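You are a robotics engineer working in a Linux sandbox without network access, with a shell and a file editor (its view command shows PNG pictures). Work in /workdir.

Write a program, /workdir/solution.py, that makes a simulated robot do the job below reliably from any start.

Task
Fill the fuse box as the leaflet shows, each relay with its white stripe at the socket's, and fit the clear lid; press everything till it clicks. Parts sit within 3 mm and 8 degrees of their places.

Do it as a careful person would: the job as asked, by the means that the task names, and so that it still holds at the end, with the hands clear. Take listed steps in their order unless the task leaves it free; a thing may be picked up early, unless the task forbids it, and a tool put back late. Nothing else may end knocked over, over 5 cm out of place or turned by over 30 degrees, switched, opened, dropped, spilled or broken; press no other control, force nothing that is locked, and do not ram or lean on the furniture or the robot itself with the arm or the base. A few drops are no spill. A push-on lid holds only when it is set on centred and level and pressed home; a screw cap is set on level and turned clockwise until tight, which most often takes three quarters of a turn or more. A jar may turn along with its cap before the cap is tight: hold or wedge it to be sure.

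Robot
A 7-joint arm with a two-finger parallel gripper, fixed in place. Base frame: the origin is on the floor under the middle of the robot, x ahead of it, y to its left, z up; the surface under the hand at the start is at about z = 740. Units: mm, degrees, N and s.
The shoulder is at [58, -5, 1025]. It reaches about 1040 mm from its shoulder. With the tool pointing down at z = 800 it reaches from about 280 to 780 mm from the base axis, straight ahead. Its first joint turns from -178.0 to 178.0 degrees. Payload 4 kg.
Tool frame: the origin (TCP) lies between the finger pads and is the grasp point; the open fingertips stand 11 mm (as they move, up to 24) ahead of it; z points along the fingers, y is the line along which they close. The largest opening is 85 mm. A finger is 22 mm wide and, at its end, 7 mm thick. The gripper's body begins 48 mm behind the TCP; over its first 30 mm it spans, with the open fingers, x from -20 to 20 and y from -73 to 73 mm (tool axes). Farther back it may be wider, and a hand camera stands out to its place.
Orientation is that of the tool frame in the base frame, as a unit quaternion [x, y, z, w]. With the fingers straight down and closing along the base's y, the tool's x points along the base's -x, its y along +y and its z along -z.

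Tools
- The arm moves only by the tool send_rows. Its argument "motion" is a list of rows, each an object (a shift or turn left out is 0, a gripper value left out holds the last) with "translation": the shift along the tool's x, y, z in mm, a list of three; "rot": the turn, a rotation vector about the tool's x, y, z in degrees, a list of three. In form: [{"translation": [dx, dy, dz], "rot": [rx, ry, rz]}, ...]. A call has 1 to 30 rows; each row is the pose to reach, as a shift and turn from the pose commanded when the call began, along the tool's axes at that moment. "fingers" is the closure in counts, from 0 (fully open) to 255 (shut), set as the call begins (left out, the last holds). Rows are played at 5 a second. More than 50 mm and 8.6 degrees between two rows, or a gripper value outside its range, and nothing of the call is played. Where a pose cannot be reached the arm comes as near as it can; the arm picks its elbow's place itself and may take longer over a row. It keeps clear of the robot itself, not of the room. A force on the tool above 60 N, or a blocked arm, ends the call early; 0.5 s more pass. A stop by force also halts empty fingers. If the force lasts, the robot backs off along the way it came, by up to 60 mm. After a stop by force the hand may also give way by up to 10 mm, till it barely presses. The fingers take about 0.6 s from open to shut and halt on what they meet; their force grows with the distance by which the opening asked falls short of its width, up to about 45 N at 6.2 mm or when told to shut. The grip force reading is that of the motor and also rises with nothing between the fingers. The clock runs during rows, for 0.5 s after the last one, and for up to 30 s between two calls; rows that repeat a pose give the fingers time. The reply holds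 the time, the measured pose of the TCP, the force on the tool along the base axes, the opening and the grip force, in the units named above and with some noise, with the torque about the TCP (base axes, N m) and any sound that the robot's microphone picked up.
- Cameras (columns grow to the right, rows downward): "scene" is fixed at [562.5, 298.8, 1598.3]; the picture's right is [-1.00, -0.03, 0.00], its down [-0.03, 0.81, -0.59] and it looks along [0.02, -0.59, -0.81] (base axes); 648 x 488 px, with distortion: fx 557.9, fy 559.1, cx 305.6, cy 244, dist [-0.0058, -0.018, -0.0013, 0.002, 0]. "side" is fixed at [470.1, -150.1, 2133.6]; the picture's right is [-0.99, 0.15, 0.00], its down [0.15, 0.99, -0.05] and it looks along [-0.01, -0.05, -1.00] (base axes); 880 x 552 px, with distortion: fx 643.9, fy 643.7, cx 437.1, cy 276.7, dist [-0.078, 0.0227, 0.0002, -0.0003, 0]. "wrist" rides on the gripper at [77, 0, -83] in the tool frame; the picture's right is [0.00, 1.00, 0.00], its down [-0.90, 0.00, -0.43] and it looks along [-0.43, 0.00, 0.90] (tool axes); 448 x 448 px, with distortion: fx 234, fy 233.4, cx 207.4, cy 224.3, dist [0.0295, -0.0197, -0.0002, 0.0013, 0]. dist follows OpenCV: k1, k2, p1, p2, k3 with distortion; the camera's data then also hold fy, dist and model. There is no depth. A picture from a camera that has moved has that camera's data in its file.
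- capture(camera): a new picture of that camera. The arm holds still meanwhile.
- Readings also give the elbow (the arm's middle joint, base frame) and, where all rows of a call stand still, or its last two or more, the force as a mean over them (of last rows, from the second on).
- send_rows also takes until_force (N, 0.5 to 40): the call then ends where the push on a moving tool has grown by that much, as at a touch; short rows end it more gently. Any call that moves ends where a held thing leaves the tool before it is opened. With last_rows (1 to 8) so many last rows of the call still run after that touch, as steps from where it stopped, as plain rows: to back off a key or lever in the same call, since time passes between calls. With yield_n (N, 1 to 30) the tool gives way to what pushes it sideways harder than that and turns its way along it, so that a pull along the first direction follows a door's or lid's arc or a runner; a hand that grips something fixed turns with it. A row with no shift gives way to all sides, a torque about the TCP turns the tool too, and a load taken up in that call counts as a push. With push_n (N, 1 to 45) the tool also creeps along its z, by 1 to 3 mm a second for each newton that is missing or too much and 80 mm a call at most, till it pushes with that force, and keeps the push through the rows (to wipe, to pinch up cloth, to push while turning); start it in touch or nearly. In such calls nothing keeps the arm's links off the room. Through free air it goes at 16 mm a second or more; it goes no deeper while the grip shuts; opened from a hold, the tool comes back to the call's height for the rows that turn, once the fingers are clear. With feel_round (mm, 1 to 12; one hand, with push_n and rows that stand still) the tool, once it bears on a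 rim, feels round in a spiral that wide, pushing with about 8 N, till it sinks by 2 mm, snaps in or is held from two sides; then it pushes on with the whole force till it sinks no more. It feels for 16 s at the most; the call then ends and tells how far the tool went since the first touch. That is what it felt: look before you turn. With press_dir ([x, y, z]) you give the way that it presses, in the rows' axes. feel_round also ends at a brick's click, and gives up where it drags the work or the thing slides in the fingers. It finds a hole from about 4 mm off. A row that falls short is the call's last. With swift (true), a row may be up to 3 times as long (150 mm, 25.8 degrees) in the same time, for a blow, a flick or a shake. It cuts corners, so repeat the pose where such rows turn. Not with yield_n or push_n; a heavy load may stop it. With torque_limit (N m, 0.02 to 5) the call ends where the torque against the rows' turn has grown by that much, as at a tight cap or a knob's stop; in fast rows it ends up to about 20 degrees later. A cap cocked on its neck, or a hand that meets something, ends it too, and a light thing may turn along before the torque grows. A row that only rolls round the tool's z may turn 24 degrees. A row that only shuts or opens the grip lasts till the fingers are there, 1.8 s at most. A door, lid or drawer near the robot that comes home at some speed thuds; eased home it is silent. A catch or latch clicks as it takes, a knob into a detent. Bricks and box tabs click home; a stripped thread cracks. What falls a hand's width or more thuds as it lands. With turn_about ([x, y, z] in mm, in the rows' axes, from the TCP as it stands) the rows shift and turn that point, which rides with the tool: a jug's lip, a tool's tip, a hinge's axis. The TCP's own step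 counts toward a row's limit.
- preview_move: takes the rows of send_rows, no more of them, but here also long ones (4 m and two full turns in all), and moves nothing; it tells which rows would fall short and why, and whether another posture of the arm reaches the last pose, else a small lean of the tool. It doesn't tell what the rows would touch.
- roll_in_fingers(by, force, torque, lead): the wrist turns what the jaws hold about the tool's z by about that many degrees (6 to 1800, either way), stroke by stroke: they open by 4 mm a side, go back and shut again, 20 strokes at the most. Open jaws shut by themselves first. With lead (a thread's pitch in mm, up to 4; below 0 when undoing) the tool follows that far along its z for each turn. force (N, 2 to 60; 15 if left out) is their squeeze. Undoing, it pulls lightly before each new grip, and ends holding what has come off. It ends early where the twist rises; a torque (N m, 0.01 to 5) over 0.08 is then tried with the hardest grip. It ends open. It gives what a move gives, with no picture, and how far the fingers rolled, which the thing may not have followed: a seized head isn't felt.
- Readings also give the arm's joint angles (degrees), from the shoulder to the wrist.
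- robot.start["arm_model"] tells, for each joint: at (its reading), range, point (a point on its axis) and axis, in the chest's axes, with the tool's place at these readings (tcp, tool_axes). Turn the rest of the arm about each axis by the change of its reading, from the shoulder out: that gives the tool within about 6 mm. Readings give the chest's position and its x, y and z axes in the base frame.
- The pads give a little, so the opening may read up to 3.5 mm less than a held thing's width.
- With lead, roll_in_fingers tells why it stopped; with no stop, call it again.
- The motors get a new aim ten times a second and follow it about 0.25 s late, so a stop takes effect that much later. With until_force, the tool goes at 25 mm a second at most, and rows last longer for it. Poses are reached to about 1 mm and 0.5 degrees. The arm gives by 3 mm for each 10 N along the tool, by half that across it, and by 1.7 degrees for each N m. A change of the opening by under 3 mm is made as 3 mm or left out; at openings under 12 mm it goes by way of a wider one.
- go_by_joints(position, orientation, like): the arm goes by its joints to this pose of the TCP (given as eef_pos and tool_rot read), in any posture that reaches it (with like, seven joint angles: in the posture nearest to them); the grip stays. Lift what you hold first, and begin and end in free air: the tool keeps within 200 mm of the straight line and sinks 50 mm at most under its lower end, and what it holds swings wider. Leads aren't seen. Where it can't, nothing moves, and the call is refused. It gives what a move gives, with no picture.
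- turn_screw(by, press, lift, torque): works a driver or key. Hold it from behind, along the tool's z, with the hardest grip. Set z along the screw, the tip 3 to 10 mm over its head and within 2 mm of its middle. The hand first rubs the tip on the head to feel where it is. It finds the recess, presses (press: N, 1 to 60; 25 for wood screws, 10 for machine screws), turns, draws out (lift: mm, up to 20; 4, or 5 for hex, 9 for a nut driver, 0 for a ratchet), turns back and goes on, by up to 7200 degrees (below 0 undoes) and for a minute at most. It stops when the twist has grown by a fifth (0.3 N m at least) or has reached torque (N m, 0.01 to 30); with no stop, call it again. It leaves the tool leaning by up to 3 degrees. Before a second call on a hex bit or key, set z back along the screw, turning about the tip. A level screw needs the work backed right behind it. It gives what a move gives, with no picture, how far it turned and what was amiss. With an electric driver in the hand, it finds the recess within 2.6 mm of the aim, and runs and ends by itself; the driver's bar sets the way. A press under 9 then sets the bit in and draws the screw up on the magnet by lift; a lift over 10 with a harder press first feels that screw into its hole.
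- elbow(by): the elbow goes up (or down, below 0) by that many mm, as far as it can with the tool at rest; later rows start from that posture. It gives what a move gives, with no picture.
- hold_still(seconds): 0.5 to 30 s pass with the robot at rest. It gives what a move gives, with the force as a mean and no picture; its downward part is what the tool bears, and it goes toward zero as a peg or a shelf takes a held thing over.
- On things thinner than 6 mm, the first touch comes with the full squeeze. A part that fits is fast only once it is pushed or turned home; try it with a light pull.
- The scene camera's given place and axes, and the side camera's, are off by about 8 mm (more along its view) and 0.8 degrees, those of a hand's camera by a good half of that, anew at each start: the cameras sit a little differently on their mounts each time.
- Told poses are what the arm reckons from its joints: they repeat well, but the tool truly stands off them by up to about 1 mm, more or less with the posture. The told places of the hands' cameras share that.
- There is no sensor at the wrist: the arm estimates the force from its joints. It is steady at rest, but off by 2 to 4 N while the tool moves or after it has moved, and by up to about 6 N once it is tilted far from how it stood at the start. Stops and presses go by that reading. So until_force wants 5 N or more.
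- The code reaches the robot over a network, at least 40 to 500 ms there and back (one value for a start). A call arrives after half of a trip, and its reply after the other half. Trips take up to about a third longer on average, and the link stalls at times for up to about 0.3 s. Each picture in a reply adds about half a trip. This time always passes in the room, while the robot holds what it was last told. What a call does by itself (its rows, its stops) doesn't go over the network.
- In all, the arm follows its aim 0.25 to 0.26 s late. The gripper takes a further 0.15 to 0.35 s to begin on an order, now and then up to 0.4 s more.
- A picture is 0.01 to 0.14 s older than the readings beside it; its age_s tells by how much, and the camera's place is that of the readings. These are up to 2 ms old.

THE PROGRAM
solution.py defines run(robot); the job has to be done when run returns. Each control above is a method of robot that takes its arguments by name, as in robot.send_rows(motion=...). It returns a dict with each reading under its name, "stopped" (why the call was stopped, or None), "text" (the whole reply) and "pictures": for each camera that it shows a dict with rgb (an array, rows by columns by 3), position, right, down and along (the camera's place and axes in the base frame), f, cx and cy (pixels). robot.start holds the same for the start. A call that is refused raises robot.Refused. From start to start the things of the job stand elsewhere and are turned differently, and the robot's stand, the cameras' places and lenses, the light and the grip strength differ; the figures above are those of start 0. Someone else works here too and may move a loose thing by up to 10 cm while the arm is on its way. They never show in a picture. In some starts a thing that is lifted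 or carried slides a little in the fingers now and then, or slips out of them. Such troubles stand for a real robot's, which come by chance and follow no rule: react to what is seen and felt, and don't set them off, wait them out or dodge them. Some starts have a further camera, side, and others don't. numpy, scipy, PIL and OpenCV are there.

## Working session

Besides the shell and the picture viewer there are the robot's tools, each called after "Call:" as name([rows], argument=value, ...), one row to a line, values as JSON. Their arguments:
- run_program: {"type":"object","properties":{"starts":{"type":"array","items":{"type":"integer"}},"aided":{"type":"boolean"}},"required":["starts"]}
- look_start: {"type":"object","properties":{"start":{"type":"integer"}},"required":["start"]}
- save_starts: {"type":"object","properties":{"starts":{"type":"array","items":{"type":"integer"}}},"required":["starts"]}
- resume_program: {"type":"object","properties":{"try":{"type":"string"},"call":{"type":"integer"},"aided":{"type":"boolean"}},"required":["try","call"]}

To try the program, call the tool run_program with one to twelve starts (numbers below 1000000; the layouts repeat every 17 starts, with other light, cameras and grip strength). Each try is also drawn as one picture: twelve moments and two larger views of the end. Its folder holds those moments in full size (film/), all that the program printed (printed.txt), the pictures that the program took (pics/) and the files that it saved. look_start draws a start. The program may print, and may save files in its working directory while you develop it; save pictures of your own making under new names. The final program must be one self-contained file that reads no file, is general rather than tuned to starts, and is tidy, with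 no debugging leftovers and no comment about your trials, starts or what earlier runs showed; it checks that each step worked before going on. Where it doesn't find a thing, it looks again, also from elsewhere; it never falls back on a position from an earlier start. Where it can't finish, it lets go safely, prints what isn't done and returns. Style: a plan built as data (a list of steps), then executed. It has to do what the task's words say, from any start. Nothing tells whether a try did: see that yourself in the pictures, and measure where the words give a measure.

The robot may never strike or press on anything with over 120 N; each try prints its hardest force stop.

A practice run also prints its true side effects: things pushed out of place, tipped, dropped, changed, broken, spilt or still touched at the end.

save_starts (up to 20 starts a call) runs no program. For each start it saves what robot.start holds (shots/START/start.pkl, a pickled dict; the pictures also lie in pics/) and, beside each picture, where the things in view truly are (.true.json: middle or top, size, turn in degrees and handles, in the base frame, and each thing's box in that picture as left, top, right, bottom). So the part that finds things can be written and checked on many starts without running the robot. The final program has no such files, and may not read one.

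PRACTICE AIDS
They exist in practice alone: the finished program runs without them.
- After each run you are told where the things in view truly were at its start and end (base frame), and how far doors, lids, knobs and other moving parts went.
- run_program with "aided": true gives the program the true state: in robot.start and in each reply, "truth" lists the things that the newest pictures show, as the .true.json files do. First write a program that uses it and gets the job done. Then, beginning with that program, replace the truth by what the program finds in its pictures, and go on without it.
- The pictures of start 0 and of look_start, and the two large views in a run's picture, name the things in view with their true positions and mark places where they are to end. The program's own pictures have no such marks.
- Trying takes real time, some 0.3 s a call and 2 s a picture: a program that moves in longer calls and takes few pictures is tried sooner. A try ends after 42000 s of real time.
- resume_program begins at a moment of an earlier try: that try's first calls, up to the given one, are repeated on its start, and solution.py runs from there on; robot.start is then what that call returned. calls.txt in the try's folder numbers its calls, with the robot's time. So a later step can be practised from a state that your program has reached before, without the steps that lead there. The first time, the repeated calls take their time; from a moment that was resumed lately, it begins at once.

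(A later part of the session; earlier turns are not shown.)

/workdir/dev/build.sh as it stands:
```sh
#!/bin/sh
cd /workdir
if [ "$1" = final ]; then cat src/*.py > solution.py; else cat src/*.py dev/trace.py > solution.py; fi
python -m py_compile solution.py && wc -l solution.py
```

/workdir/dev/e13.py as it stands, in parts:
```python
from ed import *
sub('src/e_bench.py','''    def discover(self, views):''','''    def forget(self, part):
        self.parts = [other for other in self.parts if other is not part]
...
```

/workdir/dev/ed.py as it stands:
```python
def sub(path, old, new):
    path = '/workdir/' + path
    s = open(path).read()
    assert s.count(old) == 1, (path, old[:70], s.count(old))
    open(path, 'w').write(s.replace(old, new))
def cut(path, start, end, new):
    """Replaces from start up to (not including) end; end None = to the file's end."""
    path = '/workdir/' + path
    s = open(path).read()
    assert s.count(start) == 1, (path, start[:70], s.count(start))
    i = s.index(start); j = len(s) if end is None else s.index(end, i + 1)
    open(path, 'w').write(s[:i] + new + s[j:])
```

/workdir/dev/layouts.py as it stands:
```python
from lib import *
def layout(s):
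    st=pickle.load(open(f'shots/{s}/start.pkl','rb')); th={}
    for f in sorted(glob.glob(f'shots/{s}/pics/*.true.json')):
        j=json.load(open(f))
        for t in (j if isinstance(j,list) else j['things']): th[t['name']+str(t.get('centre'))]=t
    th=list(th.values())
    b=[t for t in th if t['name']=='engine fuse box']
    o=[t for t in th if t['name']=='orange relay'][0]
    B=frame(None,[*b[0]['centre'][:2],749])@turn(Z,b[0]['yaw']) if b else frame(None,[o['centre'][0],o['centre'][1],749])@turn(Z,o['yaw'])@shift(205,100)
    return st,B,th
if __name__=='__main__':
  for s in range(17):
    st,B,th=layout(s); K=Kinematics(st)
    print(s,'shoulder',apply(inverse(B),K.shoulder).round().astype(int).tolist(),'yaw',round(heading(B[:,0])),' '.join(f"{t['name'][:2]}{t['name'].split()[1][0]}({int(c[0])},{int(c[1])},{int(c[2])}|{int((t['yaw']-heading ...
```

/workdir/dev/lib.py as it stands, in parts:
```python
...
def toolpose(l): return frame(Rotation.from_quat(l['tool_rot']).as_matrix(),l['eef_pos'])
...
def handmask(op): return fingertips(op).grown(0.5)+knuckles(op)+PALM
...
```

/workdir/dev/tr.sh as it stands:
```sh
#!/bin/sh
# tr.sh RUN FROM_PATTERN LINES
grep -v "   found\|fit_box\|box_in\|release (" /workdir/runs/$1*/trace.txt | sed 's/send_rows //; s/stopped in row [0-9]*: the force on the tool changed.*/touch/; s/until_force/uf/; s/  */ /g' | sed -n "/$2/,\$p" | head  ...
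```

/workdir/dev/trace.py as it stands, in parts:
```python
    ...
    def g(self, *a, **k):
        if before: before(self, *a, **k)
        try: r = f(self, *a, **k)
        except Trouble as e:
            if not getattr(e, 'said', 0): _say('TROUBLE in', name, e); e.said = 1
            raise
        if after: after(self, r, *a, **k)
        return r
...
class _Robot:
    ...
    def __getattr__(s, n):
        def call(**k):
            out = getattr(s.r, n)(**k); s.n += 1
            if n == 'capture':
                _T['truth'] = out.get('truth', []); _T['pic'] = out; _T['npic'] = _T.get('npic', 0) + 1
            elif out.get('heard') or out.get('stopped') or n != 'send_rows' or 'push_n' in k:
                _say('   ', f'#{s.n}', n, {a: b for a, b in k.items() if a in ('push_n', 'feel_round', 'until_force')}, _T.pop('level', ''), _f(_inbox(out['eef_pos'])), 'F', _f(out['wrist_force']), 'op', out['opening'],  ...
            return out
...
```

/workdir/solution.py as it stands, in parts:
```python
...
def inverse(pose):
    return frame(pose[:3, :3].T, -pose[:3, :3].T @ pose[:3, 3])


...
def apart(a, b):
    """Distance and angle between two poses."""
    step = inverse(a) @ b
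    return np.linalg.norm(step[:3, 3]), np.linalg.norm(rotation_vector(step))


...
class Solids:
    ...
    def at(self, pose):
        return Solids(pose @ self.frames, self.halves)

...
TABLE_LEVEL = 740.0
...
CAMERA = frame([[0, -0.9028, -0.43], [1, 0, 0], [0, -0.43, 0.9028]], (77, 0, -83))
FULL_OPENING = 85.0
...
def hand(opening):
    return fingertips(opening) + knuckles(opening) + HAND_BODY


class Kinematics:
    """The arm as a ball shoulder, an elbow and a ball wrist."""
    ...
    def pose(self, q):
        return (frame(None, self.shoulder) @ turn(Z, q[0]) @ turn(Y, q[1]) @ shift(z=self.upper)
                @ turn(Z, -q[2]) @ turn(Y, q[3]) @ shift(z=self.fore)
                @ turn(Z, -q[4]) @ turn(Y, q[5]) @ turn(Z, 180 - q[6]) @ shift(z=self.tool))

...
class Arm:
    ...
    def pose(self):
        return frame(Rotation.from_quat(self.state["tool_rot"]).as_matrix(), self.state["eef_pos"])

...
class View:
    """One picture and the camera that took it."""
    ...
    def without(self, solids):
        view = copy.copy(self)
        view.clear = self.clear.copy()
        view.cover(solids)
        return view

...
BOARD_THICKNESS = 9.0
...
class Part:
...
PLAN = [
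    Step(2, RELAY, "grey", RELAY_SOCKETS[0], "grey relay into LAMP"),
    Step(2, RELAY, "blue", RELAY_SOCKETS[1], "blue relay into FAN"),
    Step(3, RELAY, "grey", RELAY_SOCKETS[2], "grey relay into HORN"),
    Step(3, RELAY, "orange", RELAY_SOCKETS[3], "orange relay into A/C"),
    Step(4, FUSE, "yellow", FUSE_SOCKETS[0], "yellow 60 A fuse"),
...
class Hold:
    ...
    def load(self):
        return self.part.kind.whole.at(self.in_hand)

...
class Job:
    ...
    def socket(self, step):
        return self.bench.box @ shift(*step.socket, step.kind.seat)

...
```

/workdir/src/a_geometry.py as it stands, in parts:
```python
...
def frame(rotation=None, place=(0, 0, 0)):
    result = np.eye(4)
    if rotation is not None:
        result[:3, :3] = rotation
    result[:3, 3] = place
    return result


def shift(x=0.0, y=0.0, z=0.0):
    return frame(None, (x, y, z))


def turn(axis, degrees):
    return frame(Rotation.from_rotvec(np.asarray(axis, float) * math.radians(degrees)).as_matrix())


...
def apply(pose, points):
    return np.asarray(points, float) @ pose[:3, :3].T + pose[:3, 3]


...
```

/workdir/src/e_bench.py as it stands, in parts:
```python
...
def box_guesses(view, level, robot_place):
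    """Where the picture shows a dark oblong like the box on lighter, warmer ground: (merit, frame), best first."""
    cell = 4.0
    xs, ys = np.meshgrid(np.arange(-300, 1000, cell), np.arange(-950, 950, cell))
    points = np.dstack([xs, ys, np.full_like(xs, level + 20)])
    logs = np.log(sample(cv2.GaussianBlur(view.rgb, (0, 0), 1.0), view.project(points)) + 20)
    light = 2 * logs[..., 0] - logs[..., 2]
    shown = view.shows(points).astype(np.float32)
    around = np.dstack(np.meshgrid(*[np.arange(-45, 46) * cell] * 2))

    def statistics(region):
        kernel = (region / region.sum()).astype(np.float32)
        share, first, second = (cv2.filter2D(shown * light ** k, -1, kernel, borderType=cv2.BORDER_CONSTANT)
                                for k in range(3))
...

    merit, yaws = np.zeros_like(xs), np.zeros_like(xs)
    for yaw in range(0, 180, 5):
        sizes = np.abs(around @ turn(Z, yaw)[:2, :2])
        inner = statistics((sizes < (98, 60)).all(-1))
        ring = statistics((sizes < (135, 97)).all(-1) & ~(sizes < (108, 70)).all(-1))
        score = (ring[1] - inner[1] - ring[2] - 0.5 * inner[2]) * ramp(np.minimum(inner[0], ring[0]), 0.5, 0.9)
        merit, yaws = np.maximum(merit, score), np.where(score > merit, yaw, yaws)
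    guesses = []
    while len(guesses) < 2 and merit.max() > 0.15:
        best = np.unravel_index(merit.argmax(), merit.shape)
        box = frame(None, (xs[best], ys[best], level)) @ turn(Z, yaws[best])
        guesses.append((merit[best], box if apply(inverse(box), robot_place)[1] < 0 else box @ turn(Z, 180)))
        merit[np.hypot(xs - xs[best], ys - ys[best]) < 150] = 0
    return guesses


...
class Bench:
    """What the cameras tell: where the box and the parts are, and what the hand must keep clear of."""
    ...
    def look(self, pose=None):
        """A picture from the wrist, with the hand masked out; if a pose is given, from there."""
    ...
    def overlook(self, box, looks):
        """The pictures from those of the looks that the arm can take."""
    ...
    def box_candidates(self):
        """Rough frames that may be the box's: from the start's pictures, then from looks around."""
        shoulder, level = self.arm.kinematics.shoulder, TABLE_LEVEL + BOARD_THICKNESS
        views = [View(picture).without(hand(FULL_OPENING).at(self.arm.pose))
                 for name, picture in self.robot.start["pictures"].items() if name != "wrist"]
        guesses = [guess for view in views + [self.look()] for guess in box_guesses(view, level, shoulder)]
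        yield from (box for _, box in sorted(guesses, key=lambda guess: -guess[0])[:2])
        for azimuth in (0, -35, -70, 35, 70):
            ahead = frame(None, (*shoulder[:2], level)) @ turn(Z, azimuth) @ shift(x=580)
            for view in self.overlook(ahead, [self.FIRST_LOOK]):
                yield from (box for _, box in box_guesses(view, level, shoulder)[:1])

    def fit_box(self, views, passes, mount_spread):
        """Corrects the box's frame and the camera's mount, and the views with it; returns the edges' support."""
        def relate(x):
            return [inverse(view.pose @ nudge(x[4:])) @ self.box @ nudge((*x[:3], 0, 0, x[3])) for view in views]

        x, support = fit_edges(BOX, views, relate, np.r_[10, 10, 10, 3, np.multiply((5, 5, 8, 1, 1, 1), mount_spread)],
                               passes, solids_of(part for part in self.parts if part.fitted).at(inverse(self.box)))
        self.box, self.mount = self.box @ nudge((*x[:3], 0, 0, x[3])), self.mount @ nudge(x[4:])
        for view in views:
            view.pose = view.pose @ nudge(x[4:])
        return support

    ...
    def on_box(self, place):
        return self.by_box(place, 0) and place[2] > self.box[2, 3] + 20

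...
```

```bash
cd /workdir; cat runs/043_start36/trace.txt | cut -c1-200; tail -13 runs/043_start36/calls.txt | tr '\n' ';'; ls runs/043_start36/pics | tr '\n' ' '; for f in runs/043_start36/pics/*wrist.json; do cut -c1-60 $f; echo; done | tail -8; dev/tr.sh 044_start33 "STEP" 30 130; grep -c ELBOW runs/044_start33/trace.txt
```

```text
[626]     #3 send_rows {}  (-93.9,41.4,1083.0) F (-0.3,0.1,-0.6) op 85.2  stopped in row 29: the arm was blocked (forearm on something outside);
[632] TROUBLE in reaches stopped in row 29: the arm was blocked (forearm on something outside); the commanded pose is now the measured one
[632]   UNWIND (-112.6,7.8,74.9,107.6,7.4,102.6,-116.4)
[632]     #5 elbow {}  (-93.9,41.4,1083.0) F (-0.4,0.1,-0.6) op 85.2  
[635]     #6 send_rows {}  (-93.6,41.1,1100.0) F (0.6,0.3,-0.9) op 85.2  stopped in row 3: the arm was blocked; the commanded pose is now the m
[636] TROUBLE in reaches stopped in row 3: the arm was blocked; the commanded pose is now the measured one
[636]   UNWIND (-110.7,5.9,75.2,105.3,8.3,106.0,-117.9)
[636]     #8 elbow {}  (-93.4,41.2,1100.0) F (0.8,0.3,-1.0) op 85.2  
[639]     #9 send_rows {}  (-93.6,41.3,1120.2) F (0.5,0.1,-0.8) op 85.2  stopped in row 3: the arm was blocked (forearm on something outside); 
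[640] TROUBLE in reaches stopped in row 3: the arm was blocked (forearm on something outside); the commanded pose is now the measured one
[640]   UNWIND (-110.2,5.3,75.4,102.1,9.0,110.1,-117.3)
360 608.6 s capture;361 611.4 s send_rows;362 611.6 s capture;363 617.1 s send_rows;364 618.3 s capture;365 625.9 s send_rows;366 632.3 s send_rows;367 632.6 s capture;368 635.0 s elbow;369 636.1 s send_rows;370 636.5 s capture;371 638.9 s elbow;372 640.0 s send_rows;408_wrist.json 408_wrist.png 413_wrist.json 413_wrist.png 417_wrist.json 417_wrist.png {"position": [276.0, -491.2, 1163.3], "right": [-0.9176, -0.

{"position": [-105.8, 87.9, 1185.8], "right": [0.704, -0.613

{"position": [-105.6, 87.8, 1202.6], "right": [0.7053, -0.61

[1064] STEP grey relay into LAMP
[1100] inspect #108 pic49 grey relay (-278.6,24.0,13.4) tilt 90 ERR (0.4,0.9,-0.4) tilt 90 yaw -7 10
[1118] inspect #115 pic52 clear lid (-200.0,24.2,31.9) tilt 0 ERR (0.5,0.4,0.1) tilt 0 yaw 0 10
[1118] pick cost 8.6 w 14.0 op 32.0 tilt 5>5 to (-100.0,-235.0,15.2) up 1 short 0.0
[1124] confirm pic53 clear lid (-200.4,24.0,31.7) tilt 0 ERR (0.1,0.1,-0.1) tilt 0 yaw 0
[1142] carry #130 pic54 clear lid (-100.5,-234.2,62.3) tilt 0 ERR (0.1,-0.1,-1.5) tilt 0 yaw 0 op 14.0 shift (-0.2,-0.1,1.2) 0.1
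[1143] #132 {'uf': 6.0} (-101.3,-234.7,67.4) F (1.1,-1.0,0.2) op 14.0 touch
[1169] inspect #143 pic57 grey relay (-278.6,23.0,13.8) tilt 90 ERR (0.4,-0.1,-0.1) tilt 90 yaw -67 10
[1169] pick cost 7.0 w 28.0 op 46.0 tilt 50>40 to (-175.0,-90.0,23.5) up 1 short 0.0
[1179] confirm pic58 grey relay (-277.9,22.8,13.7) tilt 90 ERR (1.1,-0.3,-0.1) tilt 90 yaw -58
[1198] carry #158 pic59 grey relay (-174.9,-89.6,57.3) tilt 0 ERR (0.0,1.1,-0.5) tilt 0 yaw -0 op 28.1 shift (0.4,0.1,0.5) 0.1
[1199] #160 {'uf': 6.0} (-188.5,-97.3,38.4) F (0.3,-1.8,3.9) op 28.1 touch
[1213] #168 elbow {} (-137.2,-80.2,83.8) F (-0.4,0.3,-0.2) op 85.2 
[1222] inspect #171 pic62 grey relay (-175.4,-89.8,17.8) tilt 0 ERR (0.2,0.1,-0.1) tilt 0 yaw -0 10
[1222] pick cost 3.1 w 28.0 op 46.0 tilt 0>0 to (-57.0,27.0,56.3) up 1 short 0
[1230] confirm pic63 grey relay (-175.5,-90.0,17.7) tilt 0 ERR (0.1,-0.1,-0.1) tilt 0 yaw -0
[1244] #185 elbow {} (-176.0,-89.3,110.0) F (0.8,-1.0,-0.3) op 28.1 
[1253] carry #189 pic64 grey relay (-57.2,26.8,85.6) tilt 0 ERR (0.5,-0.0,-1.2) tilt 0 yaw 0 op 28.1 shift (-0.0,-0.1,0.8) 0.1
[1255] #192 {'uf': 6.0} (-56.8,27.4,118.9) F (-0.1,-0.8,3.3) op 28.1 touch
[1256] set_in False (-0.3,0.2,35.1)
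[1260] carry #196 pic65 grey relay (-57.2,27.2,86.2) tilt 0 ERR (-0.2,-0.3,-1.6) tilt 0 yaw 0 op 28.1 shift (-0.0,-0.1,0.7) 0.1
[1262] #199 {'uf': 6.0} (-57.1,27.5,118.7) F (1.5,-2.1,1.8) op 28.1 touch
[1264] set_in False (-0.5,0.7,34.9)
[1267] carry #203 pic66 grey relay (-57.4,26.9,85.8) tilt 0 ERR (-0.5,-0.7,-1.0) tilt 0 yaw -0 op 28.1 shift (-0.1,-0.1,0.5) 0.2
[1271] #207 {'uf': 6.0} (-55.8,27.4,118.7) F (-0.6,-0.4,1.0) op 28.1 touch
[1272] set_in False (0.6,0.4,35.1)
[1273] TROUBLE in advance it does not go into its socket
[1278] carry #212 pic67 grey relay (-174.2,-90.4,57.8) tilt 0 ERR (0.0,-0.4,-1.1) tilt 0 yaw -0 op 28.1 shift (-0.1,-0.1,0.5) 0.2
[1279] #214 {'uf': 6.0} (-175.8,-89.7,49.5) F (0.5,-1.5,2.2) op 28.1 touch
[1304] inspect #225 pic70 grey relay (-175.8,-89.6,18.1) tilt 0 ERR (-0.2,0.3,0.3) tilt 0 yaw 0 10
0
```

View /workdir/runs/043_start36/film.png

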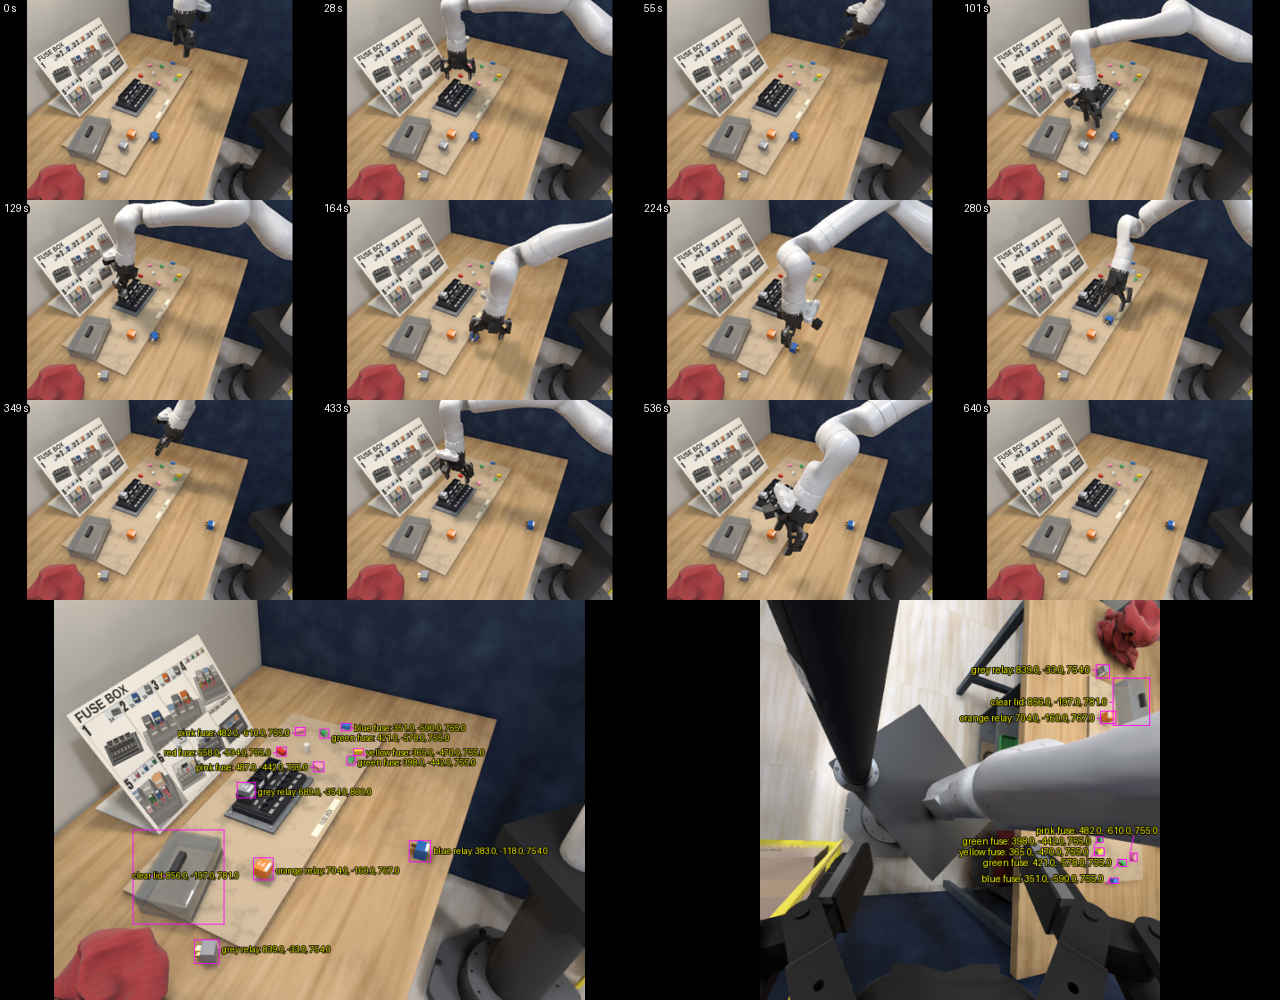

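```bash
cd /workdir/dev; python - <<'E'
from ed import *
f='src/e_bench.py'
sub(f,'''    """Where the picture shows a dark oblong like the box on lighter, warmer ground: (merit, frame), best first."""
''','''    """Where the picture shows a dark oblong like the box on lighter, warmer ground: (merit, frame), best first.

    Only places ahead of the robot and within its working reach count.
    """
''')
sub(f,'''    guesses = []
    while len(guesses) < 2''','''    distance = np.hypot(xs - robot_place[0], ys - robot_place[1])
    merit *= (distance > 400) & (distance < 900) & (xs - robot_place[0] > 0.3 * distance)
    guesses = []
    while len(guesses) < 2''')
sub(f,'''        """Rough frames that may be the box's: from the start's pictures, then from looks around."""
        shoulder, level = self.arm.kinematics.shoulder, TABLE_LEVEL + BOARD_THICKNESS
        views = [View(picture).without(hand(FULL_OPENING).at(self.arm.pose))
                 for name, picture in self.robot.start["pictures"].items() if name != "wrist"]
        guesses = [guess for view in views + [self.look()] for guess in box_guesses(view, level, shoulder)]
''','''        """Rough frames that may be the box's: from all cameras as they stand, then from looks around."""
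        shoulder, level = self.arm.kinematics.shoulder, TABLE_LEVEL + BOARD_THICKNESS
        views = [self.look()]
        for name in sorted({"scene", *self.robot.start["pictures"]} - {"wrist"}):
            picture = self.robot.capture(camera=name)["pictures"][name]
            views.append(View(picture).without(hand(FULL_OPENING).at(self.arm.pose)))
        guesses = [guess for view in views for guess in box_guesses(view, level, shoulder)]
''')
sub('dev/trace.py',"""                _T['truth'] = out.get('truth', []); _T['pic'] = out; _T['npic'] = _T.get('npic', 0) + 1
""","""                if k['camera'] == 'wrist': _T['truth'] = out.get('truth', []); _T['pic'] = out; _T['npic'] = _T.get('npic', 0) + 1
""")
E
cat > guess_test.py <<'E'
from layouts import *
seen=set()
for d in sorted(glob.glob('runs/0*')):
    s=int(d.split('start')[1])
    if s in seen or not glob.glob(d+'/pics/000_scene.png'): continue
    seen.add(s); st,B,th=layout(s%17); K=Kinematics(st); tool=toolpose(st); G=[]
    for f in sorted(glob.glob(d+'/pics/000_*.png')):
        v=View(dict(json.load(open(f[:-3]+'json')),rgb=cv2.imread(f)[...,::-1]))
        v=v.without(handmask(85).at(v.pose@inverse(CAMERA)) if 'wrist' in f else hand(85).at(tool))
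        G+=[(round(float(m),2),f.split('_')[-1][:2],round(apart(b,B)[0]),round(apart(b,B)[1])) for m,b in box_guesses(v,749,K.shoulder)]
    print(s,sorted(G,reverse=True)[:4],flush=True)
E
cd ..; python dev/guess_test.py
cat > dev/prefit.py <<'E'


# ---- dev: resume with some steps done
_DONE = [PLAN[i] for i in DONE]; PLAN = [s for s in PLAN if not any(s is d for d in _DONE)][:COUNT]
_find = Bench.find_box
def _fb(b):
    r = _find(b)
    if r: b.parts = [p for p in b.parts if not b.on_box(p.place)] + [Part(s.kind, s.colour, _T['job'].socket(s), True) for s in _DONE]
    return r
Bench.find_box = _fb
E
dev/build.sh; sed 's/in DONE/in (0,)/; s/:COUNT/:1/' dev/prefit.py >> solution.py
```

```text
16 [(0.38, 'sc', 7, 0), (0.36, 'si', 18, 0), (0.3, 'wr', 12, 5)]
1 [(0.85, 'sc', 16, 0), (0.48, 'wr', 9, 15), (0.2, 'sc', 256, 5)]
5 [(0.79, 'sc', 14, 0), (0.73, 'wr', 3, 0), (0.29, 'si', 283, 45), (0.27, 'sc', 265, 50)]
15 [(0.97, 'sc', 11, 0), (0.71, 'si', 7, 0), (0.29, 'si', 256, 25), (0.15, 'sc', 244, 25)]
6 [(0.82, 'si', 11, 0), (0.57, 'sc', 15, 5), (0.2, 'si', 204, 80), (0.16, 'sc', 262, 10)]
10 [(0.85, 'si', 8, 0), (0.84, 'sc', 18, 0), (0.36, 'wr', 7, 5), (0.35, 'si', 288, 105)]
11 [(0.61, 'wr', 6, 5), (0.56, 'sc', 11, 5), (0.28, 'si', 236, 0)]
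13 [(0.92, 'sc', 19, 0), (0.33, 'sc', 236, 5), (0.27, 'si', 231, 0)]
14 [(0.76, 'sc', 33, 0), (0.63, 'si', 7, 0), (0.41, 'wr', 23, 10), (0.23, 'si', 207, 90)]
9 [(0.92, 'sc', 21, 0), (0.84, 'wr', 4, 0), (0.68, 'si', 4, 0), (0.32, 'wr', 236, 5)]
0 [(0.94, 'sc', 9, 0), (0.53, 'si', 15, 0), (0.39, 'sc', 249, 0), (0.36, 'si', 236, 0)]
18 [(0.75, 'wr', 2, 5), (0.71, 'sc', 20, 0), (0.23, 'sc', 262, 0), (0.22, 'wr', 241, 5)]
19 [(0.89, 'sc', 14, 0), (0.5, 'wr', 6, 5), (0.44, 'si', 285, 10), (0.44, 'sc', 273, 10)]
20 [(0.88, 'sc', 18, 0), (0.69, 'si', 12, 0), (0.35, 'si', 264, 5), (0.2, 'sc', 273, 5)]
23 [(0.71, 'sc', 5, 0), (0.67, 'wr', 7, 0), (0.24, 'si', 5, 0)]
21 [(0.84, 'sc', 29, 0), (0.64, 'si', 13, 0), (0.41, 'si', 311, 15), (0.37, 'sc', 306, 15)]
24 [(0.85, 'sc', 3, 0), (0.71, 'si', 15, 0), (0.42, 'si', 229, 0), (0.23, 'sc', 249, 0)]
25 [(0.93, 'sc', 18, 0), (0.63, 'wr', 2, 5), (0.41, 'si', 9, 5), (0.31, 'si', 279, 25)]
26 [(0.74, 'sc', 23, 0), (0.61, 'si', 12, 0), (0.29, 'si', 244, 5), (0.28, 'wr', 32, 80)]
27 [(0.97, 'sc', 9, 0), (0.59, 'wr', 3, 10), (0.39, 'si', 278, 105), (0.32, 'sc', 278, 100)]
28 [(0.74, 'sc', 18, 0), (0.55, 'si', 8, 0)]
29 [(0.68, 'si', 10, 0), (0.65, 'wr', 21, 5), (0.34, 'si', 271, 20), (0.27, 'sc', 255, 20)]
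30 [(0.92, 'sc', 30, 0), (0.63, 'si', 9, 0), (0.36, 'wr', 15, 5), (0.25, 'sc', 263, 0)]
31 [(0.64, 'wr', 9, 0), (0.52, 'sc', 11, 5), (0.2, 'si', 199, 90)]
32 [(0.83, 'sc', 12, 0), (0.65, 'si', 7, 0), (0.34, 'wr', 18, 5), (0.28, 'si', 267, 25)]
33 [(0.81, 'sc', 16, 0), (0.72, 'wr', 12, 5), (0.63, 'si', 13, 0), (0.2, 'si', 189, 90)]
34 [(0.75, 'wr', 6, 0), (0.74, 'si', 3, 0), (0.44, 'sc', 17, 5), (0.36, 'si', 247, 0)]
35 [(0.8, 'sc', 12, 0), (0.76, 'wr', 2, 0), (0.69, 'si', 6, 0), (0.3, 'sc', 237, 5)]
36 [(0.82, 'sc', 6, 0), (0.77, 'wr', 3, 5), (0.42, 'si', 288, 10), (0.42, 'sc', 283, 10)]
37 [(0.85, 'sc', 6, 0), (0.64, 'si', 6, 0), (0.41, 'sc', 265, 5), (0.34, 'si', 261, 5)]
38 [(0.43, 'sc', 313, 15), (0.41, 'wr', 5, 5), (0.41, 'si', 310, 20), (0.41, 'sc', 14, 10)]
1981 solution.py
```

Call:
resume_program(try="039_start36", call=363, aided=true)

```text
start 36: the program ran to its end; ended at 906 s after 143 calls; force stops 0; side effects: none; picture: runs/045_start36/film.png
truly, at the start (base frame, mm): grey relay middle [747.0, -117.0, 767.0], turned -135.0 degrees; blue relay middle [616.0, -132.0, 757.0], turned 135.0 degrees; grey relay middle [839.0, -33.0, 754.0], turned -19.0 degrees; orange relay middle [704.0, -160.0, 767.0], turned -135.0 degrees; yellow fuse middle [365.0, -470.0, 755.0], turned -107.0 degrees; red fuse middle [558.0, -534.0, 755.0], turned 27.0 degrees; green fuse middle [421.0, -578.0, 755.0], turned -169.0 degrees; pink fuse middle [487.0, -442.0, 755.0], turned -158.0 degrees; green fuse middle [398.0, -442.0, 755.0], turned 145.0 degrees; blue fuse middle [351.0, -590.0, 755.0], turned 50.0 degrees; pink fuse middle [482.0, -610.0, 755.0], turned 91.0 degrees; clear lid middle [856.0, -197.0, 781.0], turned 59.0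 degrees; engine fuse box middle [630.0, -375.0, 777.0], turned -135.0 degrees; fuse box board middle [619.0, -365.0, 744.0], turned -135.0 degrees; white fuse middle [492.0, -520.0, 761.0], turned -135.0 degrees
truly, at the end (base frame, mm): grey relay middle [689.0, -354.0, 800.0], turned -134.0 degrees; blue relay middle [663.0, -381.0, 800.0], turned -135.0 degrees; grey relay middle [839.0, -33.0, 754.0], turned -19.0 degrees; orange relay middle [704.0, -160.0, 767.0], turned -135.0 degrees; yellow fuse middle [365.0, -469.0, 755.0], turned -107.0 degrees; red fuse middle [558.0, -534.0, 755.0], turned 27.0 degrees; green fuse middle [421.0, -578.0, 755.0], turned -169.0 degrees; pink fuse middle [487.0, -442.0, 755.0], turned -158.0 degrees; green fuse middle [398.0, -442.0, 755.0], turned 145.0 degrees; blue fuse middle [351.0, -590.0, 755.0], turned 50.0 degrees; pink fuse middle [482.0, -610.0, 755.0], turned 91.0 degrees; clear lid middle [856.0, -197.0, 781.0], turned 59.0 degrees; engine fuse box middle [630.0, -375.0, 777.0], turned -135.0 degrees; fuse box board middle [619.0, -365.0, 744.0], turned -135.0 degrees; white fuse middle [492.0, -520.0, 761.0], turned -135.0 degrees
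all parts and the lid have clicked home
calls 143 pictures 35 cpu 26
```

```bash
cd /workdir; cat > dev/guess2.py <<'E'
from layouts import *
for d in sorted(glob.glob('runs/039*')+glob.glob('runs/030*')):
    s=int(d.split('start')[1]); st,B,th=layout(s%17); K=Kinematics(st)
    fs=sorted(glob.glob(d+'/pics/*wrist.png'),key=lambda f:int(f.split('/')[-1].split('_')[0]))
    for f in fs[2:(12 if s==38 else 3)]:
        v=View(dict(json.load(open(f[:-3]+'json')),rgb=cv2.imread(f)[...,::-1]))
        v=v.without(handmask(85).at(v.pose@inverse(CAMERA)))
        print(s,apply(inverse(B),v.eye).round(),[(round(float(m),2),round(apart(b,B)[0]),round(apart(b,B)[1])) for m,b in box_guesses(v,749,K.shoulder)],flush=True)
E
python dev/guess2.py
```

```text
21 [-14. -88. 453.] [(0.62, 12, 0), (0.39, 286, 15)]
24 [ 12. -72. 454.] [(0.58, 3, 0), (0.43, 241, 0)]
25 [ 36. -61. 454.] [(0.63, 2, 0), (0.29, 287, 15)]
26 [ 19. -92. 454.] [(0.59, 5, 0), (0.36, 240, 5)]
27 [  1. -63. 454.] [(0.59, 1, 0), (0.44, 290, 100)]
28 [ 29. -58. 454.] [(0.5, 7, 0), (0.28, 234, 0)]
29 [  3. -97. 454.] [(0.6, 5, 0), (0.41, 274, 20)]
30 [-11. -89. 454.] [(0.63, 7, 0), (0.32, 250, 0)]
31 [ 20. -60. 455.] [(0.58, 7, 0), (0.25, 198, 95)]
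32 [ -1. -80. 454.] [(0.6, 7, 0), (0.26, 239, 5)]
33 [  8. -56. 453.] [(0.61, 2, 0), (0.18, 206, 90)]
34 [ 20. -65. 454.] [(0.6, 2, 0), (0.4, 243, 0)]
35 [ 29. -80. 454.] [(0.63, 13, 0), (0.39, 244, 5)]
36 [ 19. -67. 453.] [(0.57, 3, 0), (0.35, 285, 10)]
37 [ 15. -63. 454.] [(0.54, 10, 0), (0.42, 275, 5)]
38 [  4. -70. 454.] [(0.59, 8, 0), (0.32, 297, 20)]
38 [ -8.   5. 327.] [(0.48, 11, 5)]
38 [ -4.   9. 225.] [(0.44, 8, 5)]
38 [ 78.   8. 205.] [(0.55, 5, 5)]
38 [ -4.  -2. 225.] [(0.48, 12, 0)]
38 [ -6.  -3. 224.] [(0.45, 9, 0)]
38 [-90.  -4. 205.] [(0.71, 5, 5)]
38 [-347. -185.  294.] []
38 [-176. -183.  294.] [(0.24, 26, 5)]
38 [  -4. -182.  295.] [(0.31, 5, 5)]
```

```bash
cd /workdir/dev; python - <<'E'
from ed import *
f='src/e_bench.py'
cut(f,'        """Rough frames that may be the box','    def fit_box(','''        """Rough frames that may be the box's, as seen from above: where the cameras hint at it, then all around."""
        shoulder, level = self.arm.kinematics.shoulder, TABLE_LEVEL + BOARD_THICKNESS
        views = [self.look()]
        for name in sorted({"scene", *self.robot.start["pictures"]} - {"wrist"}):
            picture = self.robot.capture(camera=name)["pictures"][name]
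            views.append(View(picture).without(hand(FULL_OPENING).at(self.arm.pose)))
        hints = sorted((guess for view in views for guess in box_guesses(view, level, shoulder)), key=lambda g: -g[0])
        around = [frame(None, (*shoulder[:2], level)) @ turn(Z, azimuth) @ shift(x=580) for azimuth in (0, -35, 35, -60)]
        for aim in [box for _, box in hints[:2]] + around:
            for view in self.overlook(aim, [self.FIRST_LOOK]):
                yield from (box for _, box in box_guesses(view, level, shoulder)[:1])

''')
sub(f,'''        around = [frame(None, (*shoulder[:2], level)) @ turn(Z, azimuth) @ shift(x=580) for azimuth in (0, -35, 35, -60)]
''','''        around = [shift(*shoulder[:2], level) @ turn(Z, azimuth) @ shift(x=580) for azimuth in (0, -35, 35, -60)]
''')
E
cd ..; awk 'length>120 {print FILENAME": "FNR": "length}' src/*.py; dev/build.sh; cp -r src keep/src_046
```

```text
1980 solution.py
```

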